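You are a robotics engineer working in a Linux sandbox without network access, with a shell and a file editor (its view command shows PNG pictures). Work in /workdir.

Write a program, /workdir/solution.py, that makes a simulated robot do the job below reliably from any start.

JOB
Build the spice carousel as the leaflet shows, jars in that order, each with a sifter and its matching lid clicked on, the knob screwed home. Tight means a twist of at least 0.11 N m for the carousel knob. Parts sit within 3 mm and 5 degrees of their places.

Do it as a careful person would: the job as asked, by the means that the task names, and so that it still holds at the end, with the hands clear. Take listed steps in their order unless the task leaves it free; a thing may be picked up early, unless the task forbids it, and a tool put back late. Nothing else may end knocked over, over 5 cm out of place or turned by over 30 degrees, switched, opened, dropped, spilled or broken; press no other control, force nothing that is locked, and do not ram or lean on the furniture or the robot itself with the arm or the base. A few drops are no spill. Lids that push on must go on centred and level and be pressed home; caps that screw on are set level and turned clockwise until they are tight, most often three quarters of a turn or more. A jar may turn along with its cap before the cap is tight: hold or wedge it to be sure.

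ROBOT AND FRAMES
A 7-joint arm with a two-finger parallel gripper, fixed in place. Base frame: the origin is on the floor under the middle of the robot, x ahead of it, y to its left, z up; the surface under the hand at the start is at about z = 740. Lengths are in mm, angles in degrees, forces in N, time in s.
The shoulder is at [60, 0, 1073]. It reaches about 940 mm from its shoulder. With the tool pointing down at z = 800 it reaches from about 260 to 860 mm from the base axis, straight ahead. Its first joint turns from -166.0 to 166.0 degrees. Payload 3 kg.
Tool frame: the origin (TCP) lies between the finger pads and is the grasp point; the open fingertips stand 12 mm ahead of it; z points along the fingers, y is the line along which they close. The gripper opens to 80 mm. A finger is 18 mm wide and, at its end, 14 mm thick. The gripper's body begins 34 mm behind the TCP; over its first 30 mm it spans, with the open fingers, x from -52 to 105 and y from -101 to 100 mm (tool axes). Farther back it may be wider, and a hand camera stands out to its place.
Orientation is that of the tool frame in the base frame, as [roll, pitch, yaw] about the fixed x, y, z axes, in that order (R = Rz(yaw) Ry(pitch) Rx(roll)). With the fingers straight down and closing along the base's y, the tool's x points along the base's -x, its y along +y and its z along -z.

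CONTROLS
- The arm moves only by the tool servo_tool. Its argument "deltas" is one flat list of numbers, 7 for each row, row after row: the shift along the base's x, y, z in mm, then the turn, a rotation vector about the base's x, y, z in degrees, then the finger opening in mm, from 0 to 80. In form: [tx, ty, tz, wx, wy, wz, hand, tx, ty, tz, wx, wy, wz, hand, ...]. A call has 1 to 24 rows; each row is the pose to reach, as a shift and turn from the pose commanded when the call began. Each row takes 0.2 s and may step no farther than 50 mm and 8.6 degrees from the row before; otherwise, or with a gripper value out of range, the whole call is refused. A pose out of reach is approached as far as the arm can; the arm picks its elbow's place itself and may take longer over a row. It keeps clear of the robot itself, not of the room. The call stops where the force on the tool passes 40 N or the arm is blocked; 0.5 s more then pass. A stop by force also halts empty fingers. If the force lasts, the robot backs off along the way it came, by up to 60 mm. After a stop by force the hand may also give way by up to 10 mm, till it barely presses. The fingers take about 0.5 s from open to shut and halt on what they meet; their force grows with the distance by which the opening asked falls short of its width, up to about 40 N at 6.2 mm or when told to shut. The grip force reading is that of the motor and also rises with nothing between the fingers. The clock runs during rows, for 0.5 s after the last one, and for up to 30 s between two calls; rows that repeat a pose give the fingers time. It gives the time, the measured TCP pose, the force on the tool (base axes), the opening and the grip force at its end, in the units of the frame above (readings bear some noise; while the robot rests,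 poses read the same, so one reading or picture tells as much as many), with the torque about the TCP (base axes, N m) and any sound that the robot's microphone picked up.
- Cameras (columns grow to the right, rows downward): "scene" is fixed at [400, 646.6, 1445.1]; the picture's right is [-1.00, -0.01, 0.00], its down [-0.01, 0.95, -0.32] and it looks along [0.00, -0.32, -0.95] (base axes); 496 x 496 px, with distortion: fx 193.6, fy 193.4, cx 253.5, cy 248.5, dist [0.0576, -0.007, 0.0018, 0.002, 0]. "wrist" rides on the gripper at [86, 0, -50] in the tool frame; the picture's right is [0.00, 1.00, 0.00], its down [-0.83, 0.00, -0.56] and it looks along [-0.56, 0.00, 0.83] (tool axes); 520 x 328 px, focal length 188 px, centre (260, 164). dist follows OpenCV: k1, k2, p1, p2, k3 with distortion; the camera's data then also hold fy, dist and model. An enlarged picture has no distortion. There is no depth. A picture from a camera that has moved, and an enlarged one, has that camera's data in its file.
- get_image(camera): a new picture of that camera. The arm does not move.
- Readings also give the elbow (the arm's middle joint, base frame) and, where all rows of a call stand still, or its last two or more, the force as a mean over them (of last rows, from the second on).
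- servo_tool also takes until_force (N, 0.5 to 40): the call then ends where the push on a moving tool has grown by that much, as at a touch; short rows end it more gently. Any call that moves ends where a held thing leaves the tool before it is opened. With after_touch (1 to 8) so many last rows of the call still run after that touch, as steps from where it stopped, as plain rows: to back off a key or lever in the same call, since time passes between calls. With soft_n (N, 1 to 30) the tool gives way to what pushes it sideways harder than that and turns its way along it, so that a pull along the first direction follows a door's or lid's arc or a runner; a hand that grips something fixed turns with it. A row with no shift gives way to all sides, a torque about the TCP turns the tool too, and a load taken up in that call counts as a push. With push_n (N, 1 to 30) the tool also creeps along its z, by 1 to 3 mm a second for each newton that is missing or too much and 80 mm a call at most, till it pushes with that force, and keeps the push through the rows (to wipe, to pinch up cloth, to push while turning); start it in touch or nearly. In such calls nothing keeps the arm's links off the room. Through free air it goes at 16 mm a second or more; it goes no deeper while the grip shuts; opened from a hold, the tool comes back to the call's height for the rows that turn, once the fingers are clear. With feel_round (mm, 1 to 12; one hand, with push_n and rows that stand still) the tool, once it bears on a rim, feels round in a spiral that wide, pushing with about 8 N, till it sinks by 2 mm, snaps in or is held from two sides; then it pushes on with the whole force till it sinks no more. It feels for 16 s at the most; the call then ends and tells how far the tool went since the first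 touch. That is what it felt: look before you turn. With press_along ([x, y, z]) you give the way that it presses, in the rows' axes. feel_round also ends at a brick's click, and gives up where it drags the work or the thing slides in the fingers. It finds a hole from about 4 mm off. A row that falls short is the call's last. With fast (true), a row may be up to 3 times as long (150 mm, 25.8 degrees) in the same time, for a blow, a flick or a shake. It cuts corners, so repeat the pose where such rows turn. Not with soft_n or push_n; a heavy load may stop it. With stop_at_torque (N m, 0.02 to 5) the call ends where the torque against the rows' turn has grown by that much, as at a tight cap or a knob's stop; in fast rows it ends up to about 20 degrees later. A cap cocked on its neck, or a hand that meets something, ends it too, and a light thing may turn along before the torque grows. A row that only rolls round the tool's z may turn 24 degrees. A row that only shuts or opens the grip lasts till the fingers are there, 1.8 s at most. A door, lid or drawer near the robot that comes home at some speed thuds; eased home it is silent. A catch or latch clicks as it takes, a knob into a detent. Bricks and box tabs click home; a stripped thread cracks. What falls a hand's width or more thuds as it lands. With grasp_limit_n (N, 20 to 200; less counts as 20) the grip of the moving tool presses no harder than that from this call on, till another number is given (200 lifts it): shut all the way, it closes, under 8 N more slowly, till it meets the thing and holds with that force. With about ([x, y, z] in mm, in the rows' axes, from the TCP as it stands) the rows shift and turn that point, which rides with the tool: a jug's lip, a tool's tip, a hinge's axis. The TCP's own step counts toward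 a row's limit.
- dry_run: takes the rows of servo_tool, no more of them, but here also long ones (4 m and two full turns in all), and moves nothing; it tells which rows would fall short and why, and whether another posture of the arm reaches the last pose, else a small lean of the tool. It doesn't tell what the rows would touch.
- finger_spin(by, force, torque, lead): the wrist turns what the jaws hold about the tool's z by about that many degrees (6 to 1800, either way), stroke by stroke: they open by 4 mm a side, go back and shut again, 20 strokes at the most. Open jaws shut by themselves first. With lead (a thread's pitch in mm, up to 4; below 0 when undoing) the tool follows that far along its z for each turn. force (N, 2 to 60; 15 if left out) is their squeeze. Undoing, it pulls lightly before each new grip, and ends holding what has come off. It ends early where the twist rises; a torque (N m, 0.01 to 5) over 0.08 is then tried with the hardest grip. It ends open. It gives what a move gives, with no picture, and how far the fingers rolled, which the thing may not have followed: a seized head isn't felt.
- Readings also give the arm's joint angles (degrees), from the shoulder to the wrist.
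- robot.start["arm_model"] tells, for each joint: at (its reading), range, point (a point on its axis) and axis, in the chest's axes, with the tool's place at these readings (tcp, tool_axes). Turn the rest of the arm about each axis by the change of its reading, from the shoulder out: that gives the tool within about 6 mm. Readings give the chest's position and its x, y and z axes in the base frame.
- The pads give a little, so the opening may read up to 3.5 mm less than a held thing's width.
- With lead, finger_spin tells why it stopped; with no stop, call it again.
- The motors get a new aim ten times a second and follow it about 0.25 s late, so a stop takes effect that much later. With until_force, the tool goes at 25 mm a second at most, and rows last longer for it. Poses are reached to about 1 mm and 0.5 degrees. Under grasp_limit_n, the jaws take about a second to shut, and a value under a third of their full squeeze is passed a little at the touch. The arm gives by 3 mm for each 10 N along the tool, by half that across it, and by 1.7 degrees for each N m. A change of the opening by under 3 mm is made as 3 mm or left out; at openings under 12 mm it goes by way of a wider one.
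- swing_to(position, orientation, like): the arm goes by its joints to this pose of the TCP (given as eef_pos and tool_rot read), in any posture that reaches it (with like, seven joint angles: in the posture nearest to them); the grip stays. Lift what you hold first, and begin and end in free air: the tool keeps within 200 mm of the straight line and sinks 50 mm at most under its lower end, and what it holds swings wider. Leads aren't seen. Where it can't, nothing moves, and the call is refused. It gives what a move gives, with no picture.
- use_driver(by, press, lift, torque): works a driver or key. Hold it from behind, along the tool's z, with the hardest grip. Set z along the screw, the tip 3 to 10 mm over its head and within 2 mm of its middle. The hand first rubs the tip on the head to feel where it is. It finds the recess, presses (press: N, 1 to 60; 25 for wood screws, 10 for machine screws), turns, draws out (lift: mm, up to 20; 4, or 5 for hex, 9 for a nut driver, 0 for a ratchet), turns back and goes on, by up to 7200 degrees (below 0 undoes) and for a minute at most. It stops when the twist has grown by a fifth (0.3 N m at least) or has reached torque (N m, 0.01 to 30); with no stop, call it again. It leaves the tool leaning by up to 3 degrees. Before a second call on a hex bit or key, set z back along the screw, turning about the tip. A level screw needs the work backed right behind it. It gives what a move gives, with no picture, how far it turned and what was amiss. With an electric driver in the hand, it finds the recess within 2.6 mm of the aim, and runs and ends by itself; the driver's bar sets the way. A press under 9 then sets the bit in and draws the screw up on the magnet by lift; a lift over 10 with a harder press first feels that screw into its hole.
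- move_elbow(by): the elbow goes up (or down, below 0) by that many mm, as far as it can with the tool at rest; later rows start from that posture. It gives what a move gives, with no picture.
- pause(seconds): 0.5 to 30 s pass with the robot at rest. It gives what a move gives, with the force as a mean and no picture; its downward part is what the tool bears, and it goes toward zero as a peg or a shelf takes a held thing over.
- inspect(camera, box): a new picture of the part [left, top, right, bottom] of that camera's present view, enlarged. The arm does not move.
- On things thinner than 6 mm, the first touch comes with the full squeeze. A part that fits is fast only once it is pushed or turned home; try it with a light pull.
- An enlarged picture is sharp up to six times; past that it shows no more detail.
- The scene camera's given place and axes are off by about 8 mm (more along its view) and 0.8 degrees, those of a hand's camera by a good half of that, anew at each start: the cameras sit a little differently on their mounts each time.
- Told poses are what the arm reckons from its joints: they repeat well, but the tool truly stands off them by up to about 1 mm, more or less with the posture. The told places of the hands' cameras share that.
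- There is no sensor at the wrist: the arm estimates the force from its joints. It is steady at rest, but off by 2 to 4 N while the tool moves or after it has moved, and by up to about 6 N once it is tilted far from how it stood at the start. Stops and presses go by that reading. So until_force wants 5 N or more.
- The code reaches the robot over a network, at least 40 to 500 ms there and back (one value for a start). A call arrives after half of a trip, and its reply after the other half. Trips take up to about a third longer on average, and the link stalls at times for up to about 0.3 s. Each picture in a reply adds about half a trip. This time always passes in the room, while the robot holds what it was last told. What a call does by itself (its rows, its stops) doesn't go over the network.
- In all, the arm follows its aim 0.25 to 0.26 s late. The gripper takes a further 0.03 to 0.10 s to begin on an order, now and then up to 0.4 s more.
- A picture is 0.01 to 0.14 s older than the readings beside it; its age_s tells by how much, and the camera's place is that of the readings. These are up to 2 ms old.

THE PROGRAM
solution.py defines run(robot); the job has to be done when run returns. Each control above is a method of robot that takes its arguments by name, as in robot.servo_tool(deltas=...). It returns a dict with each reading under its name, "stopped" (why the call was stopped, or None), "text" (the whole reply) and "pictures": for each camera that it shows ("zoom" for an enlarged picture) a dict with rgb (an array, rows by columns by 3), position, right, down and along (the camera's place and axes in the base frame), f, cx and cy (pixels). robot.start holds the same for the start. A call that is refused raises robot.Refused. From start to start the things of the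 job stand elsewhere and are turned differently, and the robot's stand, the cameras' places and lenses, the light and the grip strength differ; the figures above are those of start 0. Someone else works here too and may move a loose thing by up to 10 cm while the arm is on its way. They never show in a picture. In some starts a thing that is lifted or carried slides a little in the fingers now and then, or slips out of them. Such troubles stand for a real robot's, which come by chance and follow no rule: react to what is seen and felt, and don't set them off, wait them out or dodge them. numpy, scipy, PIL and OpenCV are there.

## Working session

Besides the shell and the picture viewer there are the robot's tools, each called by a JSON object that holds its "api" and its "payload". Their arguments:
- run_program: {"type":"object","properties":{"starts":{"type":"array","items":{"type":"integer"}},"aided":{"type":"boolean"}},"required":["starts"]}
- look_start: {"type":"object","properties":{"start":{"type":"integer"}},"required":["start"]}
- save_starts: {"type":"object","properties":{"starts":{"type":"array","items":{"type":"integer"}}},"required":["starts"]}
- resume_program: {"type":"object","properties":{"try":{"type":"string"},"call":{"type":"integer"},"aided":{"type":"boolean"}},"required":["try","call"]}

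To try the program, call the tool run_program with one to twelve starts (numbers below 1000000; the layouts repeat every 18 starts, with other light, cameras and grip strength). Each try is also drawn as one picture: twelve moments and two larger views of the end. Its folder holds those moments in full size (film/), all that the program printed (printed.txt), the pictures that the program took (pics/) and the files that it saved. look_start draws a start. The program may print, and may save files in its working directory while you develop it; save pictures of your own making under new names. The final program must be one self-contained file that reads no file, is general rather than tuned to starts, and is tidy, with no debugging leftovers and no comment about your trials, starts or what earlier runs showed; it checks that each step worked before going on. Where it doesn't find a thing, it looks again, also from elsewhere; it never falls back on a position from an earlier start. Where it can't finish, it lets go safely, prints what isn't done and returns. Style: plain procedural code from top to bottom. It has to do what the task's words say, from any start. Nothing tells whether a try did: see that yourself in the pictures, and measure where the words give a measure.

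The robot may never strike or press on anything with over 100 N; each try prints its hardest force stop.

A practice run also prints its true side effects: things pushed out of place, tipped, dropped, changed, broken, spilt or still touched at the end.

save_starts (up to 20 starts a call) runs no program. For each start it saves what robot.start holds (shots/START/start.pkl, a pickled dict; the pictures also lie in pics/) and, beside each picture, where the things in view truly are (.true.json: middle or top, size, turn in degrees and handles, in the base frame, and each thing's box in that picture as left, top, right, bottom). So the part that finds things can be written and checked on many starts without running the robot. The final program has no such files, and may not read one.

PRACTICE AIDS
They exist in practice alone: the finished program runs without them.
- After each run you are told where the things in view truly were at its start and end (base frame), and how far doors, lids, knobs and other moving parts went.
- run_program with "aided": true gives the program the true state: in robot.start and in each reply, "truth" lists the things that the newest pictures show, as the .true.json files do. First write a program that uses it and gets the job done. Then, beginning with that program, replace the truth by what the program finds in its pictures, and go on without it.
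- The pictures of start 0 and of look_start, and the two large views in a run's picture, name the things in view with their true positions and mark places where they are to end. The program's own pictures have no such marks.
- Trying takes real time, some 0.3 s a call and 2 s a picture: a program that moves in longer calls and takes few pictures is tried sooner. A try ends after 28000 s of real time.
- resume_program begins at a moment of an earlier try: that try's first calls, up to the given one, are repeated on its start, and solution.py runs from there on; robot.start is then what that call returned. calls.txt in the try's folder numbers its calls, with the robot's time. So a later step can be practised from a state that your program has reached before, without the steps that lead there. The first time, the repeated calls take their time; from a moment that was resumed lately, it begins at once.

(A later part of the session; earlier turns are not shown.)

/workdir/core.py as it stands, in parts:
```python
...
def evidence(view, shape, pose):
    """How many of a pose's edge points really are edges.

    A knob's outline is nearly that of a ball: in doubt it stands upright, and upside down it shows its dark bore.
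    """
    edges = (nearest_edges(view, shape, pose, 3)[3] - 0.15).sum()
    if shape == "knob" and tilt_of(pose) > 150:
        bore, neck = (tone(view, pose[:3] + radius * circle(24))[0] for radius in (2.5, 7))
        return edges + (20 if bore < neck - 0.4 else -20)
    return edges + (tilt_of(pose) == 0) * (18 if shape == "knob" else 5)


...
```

```bash
cd /workdir && sed -n 780,1201p core.py; cat devlog.py
```

```text
def calibrate(robot):
    """Measures the error of the camera's mount: it is the one with which all views of the deck agree."""
    for _ in range(3):
        views, poses = zip(*view_deck_all_round(robot))
        fit = np.r_[np.zeros(7), np.mean(poses, axis=0)[[0, 1, 5]]]
        for window in (2, 2.5, 1.5):
            pairs = [nearest_edges(view, "deck", pose, window) for view, pose in zip(views, poses)]
            fit = least_squares(
                lambda x: np.concatenate([x[:7] / (4, 4, 4, 0.5, 0.5, 0.5, 0.5)] + [
                    misses(view, upright([*x[7:9], TABLE], x[9]), pair, x[:7]) for view, pair in zip(views, pairs)]),
                fit, loss="soft_l1", f_scale=0.3).x
            arm["camera error"] = fit[:7]
            poses = [upright([*fit[7:9], TABLE], fit[9])] * len(views)
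        if min(match(view, "deck", poses[0]) for view in views) > GOOD_MATCH:
            things["deck"] = poses[0]
            return
        arm["camera error"] = np.zeros(7)
        find_again(robot, "deck")
    raise Trouble("the views of the deck don't agree")


def survey(robot):
    """Finds the base, the leaflet and all parts, round the place that the scene camera looks at."""
    scene = robot.start["pictures"]["scene"]
    place, along = np.array(scene["position"]), np.array(scene["along"])
    aim = heading(place + along * (TABLE - place[2]) / along[2])
    side = -1 if heading(arm["tcp"]) > aim else 1
    room["headings"] = aim + side * np.arange(-75, 76, 15)
    views = [overlook(robot, angle) for angle in room["headings"]]
    find(robot, ["base", "deck"], views)
    base = things["base"][:3]
    room["table tone"] = tone(min(views, key=lambda view: apart(view["place"], base)), base + 125 * circle(24))
    calibrate(robot)
    find_carousel(robot)
    room["leaflet"] = find_leaflet(robot)
    find(robot, [name for name in STEPS if name not in things], views)
    room["table"] = cv2.convexHull(np.float32([pose[:2] for pose in things.values()]))


# ---------------------------------------------------------------- picking up and setting down

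def hold_height(shape, lean):
    return max(HOLD[shape], least_height(lean) + (7 if shape == "sifter" else 2))


def spread(shape):
    return WIDTH[shape] + (10 if shape == "deck" else 14)


def holding(shape):
    return abs(arm["reply"]["opening"] - (WIDTH[shape] - 1.7)) < 3.5


def foot_offset():
    """From the tool's point to the foot of the part in the hand."""
    return arm["axes"] @ arm["load"]["foot"]


def plan_grip(name, posts):
    """How to get at a part, or None: the hand's yaw, lean and opening, and the way from the foot to the tool's point.

    Where room or reach are short the hand leans otherwise, stops a little short of the part, or
    stands aside of a low one, which the closing jaws then slide to their middle.
    """
    shape, foot, options = shape_of(name), things[name][:3], []
    if tilt_of(things[name]):
        return plan_righting(shape, things[name], posts)
    leans = [LEAN[shape]] + [lean for lean in (25, 32, 38, 44, 50, 12, -12, -25) if lean != LEAN[shape]]
    sides = [(0, aside) for aside in (-13, 13) if HEIGHT[shape] < 40 and WIDTH[shape] < 46]
    for short, aside in [(0, 0), (5, 0)] + sides:
        for lean in leans + [0] * (shape not in ("jar", "knob")):
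            opening = 80.0 if aside else spread(shape)
            offset = UP * hold_height(shape, lean) - short * level(heading(foot))
            gap, yaw = choose_yaw(foot + offset, lean, opening, posts, aside)
            if gap > 0:
                offset += aside * level(yaw + 90)
                options.append((gap, dict(yaw=yaw, lean=lean, opening=opening, offset=offset, turn=0, tilt=0)))
            if gap > 6:
                return options[-1][1]
    return best_of(options)[1] if options else None


def plan_righting(shape, pose, posts):
    """A grip on a fallen part, with the turn that the hand is to give it and the tilt that then remains.

    A part on its side is turned upright, and one that is upside down onto its side. If the arm
    can't do that from where the part lies, it only takes it elsewhere.
    """
    tilt, direction, options = tilt_of(pose), direction_of(pose), []
    inverted = tilt > 150
    grips = [(lean, np.sign(lean), 90 if inverted else tilt) for lean in (55, -35, 45, -25, 35, -15)]
    for lean, sign, turn in grips + [(lean, sign, 0) for lean in (25, -25, 45, 10) for sign in (1, -1)]:
        needed = least_height(lean - sign * turn) + 1
        if turn and needed > (RADIUS[shape] if inverted else HEIGHT[shape] + 2):
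            continue
        tcp = on_axis(pose, max(HOLD[shape], needed) if turn and not inverted else HEIGHT[shape] / 2)
        tcp[2] = max(tcp[2], TABLE + least_height(lean) + 3)
        gap, yaw = choose_yaw(tcp, lean, spread(shape), posts, only=None if inverted else direction + 90 - 90 * sign)
        if gap > 0:
            plan = dict(yaw=yaw, lean=lean, opening=spread(shape), offset=tcp - pose[:3], turn=sign * turn, tilt=sign * (tilt - turn))
            options.append((min(gap, 8) + 5 * (turn > 0), plan))
    return best_of(options)[1] if options else None


def is_handy(shape, pose, posts):
    """Can a part be taken from there as its next step needs: to be righted, or to be mounted?"""
    if tilt_of(pose):
        plan = plan_righting(shape, pose, posts)
        return bool(plan and plan["turn"])
    return choose_yaw(pose[:3] + UP * hold_height(shape, LEAN[shape]), LEAN[shape], spread(shape), posts)[0] > 9


def make_room(robot, name):
    """Moves the loose part away that bars the way to this one."""
    loose = [other for other in STEPS if other != name and other not in room["mounted"]]
    for other in sorted(loose, key=lambda other: apart(things[other], things[name]))[:3]:
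        if plan_grip(name, posts_of(name, other)) and plan_grip(other, posts_of(other)):
            pick(robot, other)
            return set_down(robot, away_from=things[name])
    raise Trouble(f"the hand can't get at the {name}")


def pick(robot, name):
    """Finds a part, also where it has been moved, grips it and lifts it."""
    shape = shape_of(name)
    for _ in range(6):
        known, plan = things[name], plan_grip(name, posts_of(name))
        if not plan:
            make_room(robot, name)
            continue
        yaw, lean, opening, offset = (plan[key] for key in ("yaw", "lean", "opening", "offset"))
        arm["grip"] = 80.0
        travel(robot, known[:3] + offset + UP * (150 if shape == "deck" else 85), yaw, lean)
        score, seen = locate(look(robot, shape, known, 22), shape, known, 20)
        if score < FAIR_MATCH:
            find_again(robot, name)
            continue
        things[name] = seen
        if apart(seen, known) > 5 or tilt_of(seen - known) > 5:
            continue

        arm["grip"], grasp = opening, seen[:3] + offset
        follow(robot, (at_height(grasp, max(grasp[2] + 12, hoops(shape, seen)[:, 2].max() + 24)), yaw, lean))
        score, close = locate(look(robot, shape, seen, 8), shape, seen, 6)
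        if score > FAIR_MATCH and apart(close, seen) < 3:
            grasp = close[:3] + offset
            shift(robot, grasp - arm["tcp"], step=2 if tilt_of(close) else 4, until_force=9)
            if arm["tcp"][2] < grasp[2] + 2:
                set_grip(robot, 0)
                foot = (close[:3] - arm["tcp"]) @ arm["axes"] * (1, 0, 1)
                if holding(shape):
                    shift(robot, UP * 20, step=10)
                if holding(shape):
                    arm["load"] = dict(name=name, foot=foot, spin=close[5] - yaw, lean=lean - plan["turn"], tilt=plan["tilt"])
                    return
                set_grip(robot, opening)
        rise(robot)
    raise Trouble(f"no grip on the {name}")


def let_go(robot, shape):
    set_grip(robot, WIDTH[shape] + 9)
    if arm["reply"]["opening"] < WIDTH[shape] + 4:
        raise Trouble("the fingers don't open")
    arm["load"] = None
    rise(robot)


def set_down(robot, away_from=SHOULDER):
    """Sets the held part on a free and handy place of the table."""
    name, foot, spin, lean, tilt = (arm["load"][key] for key in ("name", "foot", "spin", "lean", "tilt"))
    shape, posts, origin = shape_of(name), posts_of(name), at_height(things[name], TABLE)
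    hold = resting(shape, origin, tilt, 0)[2] - TABLE - attitude(0, lean)[2] @ foot
    spots = [polar(heading(origin) + turn, radius, TABLE) for turn in range(-60, 61, 3) for radius in range(480, 741, 20)]
    spots = [origin] + [spot for spot in spots if cv2.pointPolygonTest(room["table"], (spot[0], spot[1]), False) > 0]
    gaps = [clearance(np.array([[*spot, RADIUS[shape] + HEIGHT[shape] / 2 * bool(tilt)]]), posts) for spot in spots]
    ranked = sorted(zip(gaps, spots), key=lambda pair: 0.05 * apart(pair[1], origin) - min(pair[0], 55))
    for spot in [spot for gap, spot in ranked if gap > 3 and apart(spot, away_from) > 260][:80]:
        for only in [None] + [heading(spot) + turn for turn in (0, 60, -60, 120, 180) if tilt]:
            gap, yaw = choose_yaw(spot + UP * hold, lean, spread(shape), posts, only=only)
            if gap > 7 and is_handy(shape, resting(shape, spot, tilt, yaw), posts):
                travel(robot, spot + UP * (hold + 20), yaw, lean)
                touch_down(robot, TABLE + hold - 1)
                things[name] = upright(at_height(arm["tcp"] + foot_offset(), TABLE), spin + yaw)
                return let_go(robot, shape)
    raise Trouble(f"no room to set the {name} down")


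def fetch(robot, name):
    """Takes a part with the lean that mounting it needs; one that is hard to get at or has fallen is first set down anew."""
    for _ in range(6):
        pick(robot, name)
        fallen = tilt_of(things[name]) > 0
        if arm["load"]["lean"] == LEAN[shape_of(name)] and not fallen:
            return
        set_down(robot)
        if fallen:
            find_again(robot, name)
    raise Trouble(f"no fitting grip on the {name}")


def free_hand(robot):
    """After a mishap: sets down what the hand still holds, and goes up."""
    shift(robot, np.zeros(3))
    if arm["load"]:
        name = arm["load"]["name"]
        if holding(shape_of(name)):
            return set_down(robot)
        things[name] = upright(at_height(arm["tcp"], TABLE))
    arm["load"], arm["grip"] = None, min(arm["reply"]["opening"], 80.0)
    rise(robot)


# ---------------------------------------------------------------- mounting

def seat_of(name):
    """The pose of a part in the carousel."""
    shape, spin = shape_of(name), things["deck"][5]
    foot = at_height(things["base"], TABLE + SEAT[shape])
    if shape in ONTO:
        foot += POCKET_CIRCLE * level(spin + 72 * SPICES.index(name.split()[0]))
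    return upright(foot, spin)


def move_carousel(centre, spin):
    """Takes note of where the carousel is and how its deck is turned, with all that is on it."""
    things["base"] = upright(at_height(centre, TABLE))
    if "deck" in room["mounted"]:
        things["deck"][5] = spin
    for name in room["mounted"]:
        things[name] = seat_of(name)


def find_carousel(robot):
    top = "deck" if "deck" in room["mounted"] else "base"
    for turn in (0, -10, 10):
        score, pose = locate(overlook(robot, heading(things[top]) + turn), top, things[top], 115)
        if score > FAIR_MATCH:
            return move_carousel(pose, pose[5])
    raise Trouble("not found: carousel")


def fit_load(view, shape):
    """The held part's score and pose in a view. Of poses that fit alike, the level one nearest the expected wins."""
    ahead, side, foot = level(arm["yaw"]), level(arm["yaw"] + 90), foot_offset()
    fits = []
    for tilt, play in [(0, 0)] + [(tilt, 3) for tilt in range(-12, 13, 3)]:
        guess = np.r_[arm["tcp"] + Rotation.from_rotvec(tilt * side, degrees=True).apply(foot),
                      tilt * side[:2], arm["load"]["spin"] + arm["yaw"]]
        for span in (2, 9):
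            pose = scan(view, shape, guess, span, 0.4, np.array([ahead, UP]))[1]
            score, pose = refine(view, shape, pose, [5, 5, 3, play, play, 3 * (shape == "deck")], (5, 3, 2, 1.5))
            fits.append((score - 0.02 * play - 0.006 * np.linalg.norm(pose[:3] - guess[:3]), score, pose))
    return best_of(fits)[1:]


def measure_load(robot, shape):
    """Sees how the part sits in the fingers, and turns the hand until the part is level."""
    for _ in range(3):
        if not holding(shape):
            raise Trouble("it slipped out")
        score, pose = fit_load(look(robot, shape, upright(arm["tcp"] + foot_offset()), 11), shape)
        tilt = pose[3:5] @ level(arm["yaw"] + 90)[:2]
        if score < FAIR_MATCH:
            break
        arm["load"]["foot"] = (pose[:3] - arm["tcp"]) @ arm["axes"]
        if abs(tilt) < (4 if shape in ("sifter", "knob") else 2):
            return
        if shape == "knob":
            break
        arm["load"]["lean"] = arm["lean"] - tilt
        follow(robot, (arm["tcp"], arm["yaw"], arm["load"]["lean"]))
    raise Trouble("it sits badly in the fingers")


def line_up(robot, name):
    """Brings the held part's foot just above what it goes onto, measuring both in pictures from one place."""
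    shape, seat = shape_of(name), seat_of(name)
    target = ONTO.get(shape, "rod")
    goal = upright(at_height(seat, TABLE + SEAT[target]))
    hold, lean = -foot_offset()[2], arm["load"]["lean"]
    posts = np.array([post for post in posts_of(name) if apart(post, seat) > 8 or post[2] > 30])
    lowest = at_height(seat, max(seat[2] + hold, LOWEST_ON_ROD))
    beyond = 18 if shape in ONTO else RADIUS[shape] + (-10 if shape == "knob" else 25)
    gap, yaw = choose_yaw(lowest, lean, WIDTH[shape] + 9, posts, beyond=beyond, enough=12)
    if gap < 0:
        raise Trouble("the hand can't get at its place")
    travel(robot, at_height(seat, CLEAR + 6 + hold) + level(yaw) * beyond, yaw, lean)
    measure_load(robot, shape)

    score, found = locate(look(robot, target, goal, 10), target, goal, 7)
    if score < FAIR_MATCH:
        raise Trouble(f"the {target} isn't where it was")
    if target == "rod":
        move_carousel(found, things["deck"][5])
    else:
        turn = np.cross(goal[:3] - things["base"][:3], found[:3] - goal[:3])[2] / POCKET_CIRCLE ** 2
        move_carousel(things["base"], things["deck"][5] + np.degrees(turn))
    over = found[:3] + UP * (HEIGHT[target] + 5) - foot_offset()
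    shift(robot, at_height(over, arm["tcp"][2]) - arm["tcp"], rest=0)
    shift(robot, over + UP * 3 - arm["tcp"], step=25)
    shift(robot, over - arm["tcp"])


def lower(robot, shape):
    """Lowers the part onto its seat, or as far down the rod as the hand can go. Feels round where it catches."""
    rest = TABLE + SEAT[shape] + THREAD_LENGTH * (shape == "knob")
    floor = max(rest - foot_offset()[2] - 1.5, LOWEST_ON_ROD)
    entered = max(floor, arm["tcp"][2] - 20)
    for _ in range(3):
        if not holding(shape):
            raise Trouble("it slipped out")
        if arm["tcp"][2] < entered + 4.5 or touch_down(robot, entered) < 4.5:
            break
        shift(robot, np.zeros(3), rest=3, push_n=8, feel_round=3, press_along=[0, 0, -1])
    else:
        raise Trouble("it doesn't go on")
    stops = 0
    while stops < 2 and arm["tcp"][2] > floor + (3 if floor > LOWEST_ON_ROD else 8):
        stops += touch_down(robot, max(floor, arm["tcp"][2] - 45), force=9) > 3


def click_lid(robot):
    """Presses the held lid, harder each time, until it snaps on."""
    for force in (20, 28, 35):
        if not arm["snapped"]:
            touch_down(robot, arm["tcp"][2] - 25, step=1.5, force=force)
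    if not arm["snapped"]:
        raise Trouble("it doesn't click on")


def screw_knob(robot):
    """Turns the knob down its thread until it is tight."""
    for _ in range(5):
        reply = take(robot.finger_spin(by=720, force=15, torque=KNOB_TORQUE, lead=THREAD_PITCH))
        if "torque" in (reply["stopped"] or ""):
            return
    raise Trouble("it doesn't get tight")


def put_on(robot, name):
    shape = shape_of(name)
    fetch(robot, name)
    arm["snapped"] = False
    line_up(robot, name)
    lower(robot, shape)
    if shape == "lid":
        click_lid(robot)
    if shape == "knob":
        screw_knob(robot)
    things[name] = upright(at_height(seat_of(name), TABLE + SEAT[shape]), arm["load"]["spin"] + arm["yaw"])
    let_go(robot, shape)


def in_place(robot, name):
    """Looks whether the part sits in its place, if need be once more after finding the carousel anew."""
    shape = shape_of(name)
    arm["grip"] = 80.0
    shift(robot, UP * max(0, seat_of(name)[2] + HOLD[shape] + 70 - arm["tcp"][2]), rest=2)
    for again in (False, True):
        if again:
            find_carousel(robot)
        seat = seat_of(name)
        score, pose = locate(look(robot, shape, seat, 14), shape, seat, 9)
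        if score > FAIR_MATCH and apart(pose, seat) < 8:
            things[name] = pose
            return True
    return False


def mount(robot, name):
    for _ in range(5):
        try:
            put_on(robot, name)
            finished = True
        except Trouble as trouble:
            print(f"{name}: {trouble}")
            free_hand(robot)
            find_carousel(robot)
            finished = shape_of(name) not in ("lid", "knob")
        if apart(things[name], seat_of(name)) > 15 or not in_place(robot, name):
            find_again(robot, name)
        elif finished:
            return room["mounted"].append(name)
    raise Trouble(f"the {name} can't be mounted")


def begin(robot):
    things.clear()
    room.update(leaflet=None, mounted=[])
    arm.update(grip=80.0, load=None, snapped=False)
    take(robot.start)
    view = make_view(robot.start["pictures"]["wrist"])
    arm["lens"] = dict(f=view["f"], centre=view["centre"], size=view["size"],
                       place=(view["place"] - arm["tcp"]) @ arm["axes"], axes=arm["axes"].T @ view["axes"])
    arm["camera error"] = np.zeros(7)
    arm["model"] = {key: np.array(value) for key, value in robot.start["arm_model"].items()}


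def give_up(robot):
    """Leaves the hand empty and clear. A part that can't be carried off is lowered where it is."""
    try:
        free_hand(robot)
    except (Trouble, robot.Refused):
        if arm["load"]:
            touch_down(robot, TABLE - foot_offset()[2], step=10)
            set_grip(robot, spread(shape_of(arm["load"]["name"])))
        rise(robot)


def run(robot):
    begin(robot)
    try:
        survey(robot)
        for name in STEPS:
            mount(robot, name)
        shift(robot, UP * 80)
        print("The carousel is built.")
    except (Trouble, robot.Refused) as trouble:
        left = [name for name in STEPS if name not in room["mounted"]]
        print(f"Stopped: {trouble}. Not done: {', '.join(left)}.")
        give_up(robot)


# ---- development logging (not part of the final program)
import traceback, time as _time
_log = open('log.txt', 'w')
def L(*a):
    print(f"{arm.get('reply',{}).get('time',0):6.1f} c{_calls[0]:<4d}", *a, file=_log, flush=True)
_calls = [0]; _pics = [0]
def _r(x, n=1): return np.round(np.asarray(x, float), n).tolist()
_take = take
def take(reply):
    _take(reply)
    extra = [l[:110] for l in reply['text'].split('\n') if l.startswith(('stopped', 'heard', 'felt', 'fingers rolled', 'the '))]
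    if extra: L('   !', _r(arm['tcp']), 'F', reply['wrist_force'], 'open', reply['opening'], extra)
    return reply
class _Robot:
    def __init__(s, r): s._r = r
    def __getattr__(s, k):
        v = getattr(s._r, k)
        if k in ('start', 'Refused'): return v
        def f(**kw):
            _calls[0] += 1
            out = v(**kw)
            if k == 'move_elbow': L('   elbow', arm['reply']['joint angles'], '->', out['joint angles'], _r(np.array(out['eef_pos']) - arm['tcp']))
            return out
        return f
def _wrap(name, before=None, after=None):
    g = globals()[name]
    def f(*a, **k):
        if before: before(*a, **k)
        out = g(*a, **k)
        if after: after(out, *a, **k)
        return out
    globals()[name] = f
_quiet = [False]
_wrap('sightings', lambda *a: _quiet.__setitem__(0, True), lambda o, v, n: _quiet.__setitem__(0, False))
_wrap('find', None, lambda o, r, n, v: L('found', {m: _r(things[m][:2], 0) for m in n}))
_wrap('suspects', None, lambda o, v, n: L('suspects', n, '%.0f' % heading(v['place']), [_r(s[:2], 0) for s in o]))
_wrap('examine', lambda *a: _quiet.__setitem__(0, True), lambda o, r, n, s: (_quiet.__setitem__(0, False), L('   examine', n, 'score %.2f' % o[0], _r(o[1][:5], 0), 'tilt %.0f' % tilt_of(o[1]))))
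_wrap('locate', None, lambda o, v, sh, p, span: _quiet[0] or L('   see', sh, span, 'score %.2f' % o[0], 'd', _r((o[1] - p)[[0, 1, 5]], 2), _r((o[1] - p)[3:5]) if tilt_of(p) else ''))
_wrap('fit_load', None, lambda o, v, sh: L('   held', sh, 'score %.2f' % o[0], 'd', _r((o[1][:3] - arm['tcp'] - foot_offset()) @ attitude(arm['yaw'], 0) * (-1, 1, -1), 2), 'tilt', _r(np.r_[o[1][3:5], 0] @ attitude(arm['yaw'], 0))[:2]))
_wrap('calibrate', None, lambda o, r: L('calib', _r(arm['camera error'], 2)))
_wrap('find_leaflet', None, lambda o, r: L('leaflet', _r(o[0], 0), _r(o[1][1], 2)))
_wrap('plan_grip', None, lambda o, n, p: L('pick', n, _r(things[n][:3], 0), 'r%.0f' % reach(things[n]), o and ('turn %.0f lean %.0f' % (o['yaw'] - heading(things[n]), o['lean']), _r(o['offset']), round(o['turn']), round(o['tilt']))))
_wrap('touch_down', None, lambda o, r, z, *a, **k: L('   down left %.1f' % o, 'foot %.1f' % (arm['tcp'][2] + foot_offset()[2] - TABLE), 'F', arm['reply']['wrist_force'], 'open', arm['reply']['opening']))
_wrap('line_up', None, lambda o, r, n: L('   over turn %.0f lean %.1f' % (arm['yaw'] - heading(arm['tcp']), arm['lean']), 'F', arm['reply']['wrist_force'], 'open', arm['reply']['opening']))
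_wrap('set_down', lambda *a, **k: L('set_down', arm['load']['name']))
_wrap('free_hand', lambda r: L('TROUBLE', traceback.format_exc().strip().split('\n')[-1], [l.split()[-1] for l in traceback.format_exc().split('\n') if l.startswith('  File') and not l.endswith(' f')], _r(arm['tcp']), arm['reply']['opening']))
_wrap('in_place', None, lambda o, r, n: L('PLACED' if o else 'NOT PLACED', n))
import pickle as _pickle, copy as _copy
_states = {}
def _save(r, n):
    a = dict(arm, reply={k: v for k, v in arm['reply'].items() if k != 'pictures'})
    _states[_calls[0]] = _copy.deepcopy((n, a, room, things))
    _pickle.dump(_states, open('states.pkl', 'wb'))
    L('STATE', n)
_wrap('put_on', _save)
_follow = follow
def follow(robot, *goals):
    try:
        _follow(robot, *goals)
    except Trouble:
        L('   SHORT', [(_r(p), round(y - heading(p)), round(l)) for p, y, l in goals], 'at', _r(arm['tcp']), round(arm['yaw'] - heading(arm['tcp'])), round(arm['lean']), arm['reply']['joint angles'])
        raise
_run = run
def run(robot):
    _run(_Robot(robot))
    L('END', len(room['mounted']), {n: _r(things[n][:2]) for n in ('base',) if n in things})
```

```bash
cd /workdir && sed -i 's/(18 if shape == "knob" else 5)/(22 if shape == "knob" else 5)/' core.py && cat core.py devlog.py > solution.py && python -c "import ast;ast.parse(open('solution.py').read());print('ok')" && python -m pyflakes core.py 2>&1 | head; cat st.py
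```

```text
ok
python3.13: No module named pyflakes
"""st.py RUNGLOB: statistics of held offsets, second looks and incidents."""
import sys,re,glob,numpy as np
for f in sorted(glob.glob(f'/workdir/runs/{sys.argv[1]}/log.txt')):
    t=open(f).read()
    H=[(m[1],float(m[2]),eval(m[3]),eval(m[4])) for m in re.finditer(r'held (\w+) score ([\d.]+) d (\[.*?\]) tilt (\[.*\])',t)]
    d=np.array([h[2] for h in H if h[0]!='knob']).reshape(-1,3)
    if not len(d): print(f.split('/')[-2],'-'); continue
    med=np.median(d,0)
    odd=[f"{h[0]}{np.round(h[2],1).tolist()}t{h[3][1]}" for h in H if np.linalg.norm(h[2]-med)>2 or abs(h[3][1])>2]
    F=[float(np.linalg.norm(eval(m[1]))) for m in re.finditer(r'over turn.*?F (\[.*?\])',t)]
    print(f.split('/')[-2],'held med',med.round(1),'feel',t.count('since the first'),'Fover %.1f'%max(F,default=0),' '.join(odd).replace(', ',','))
```

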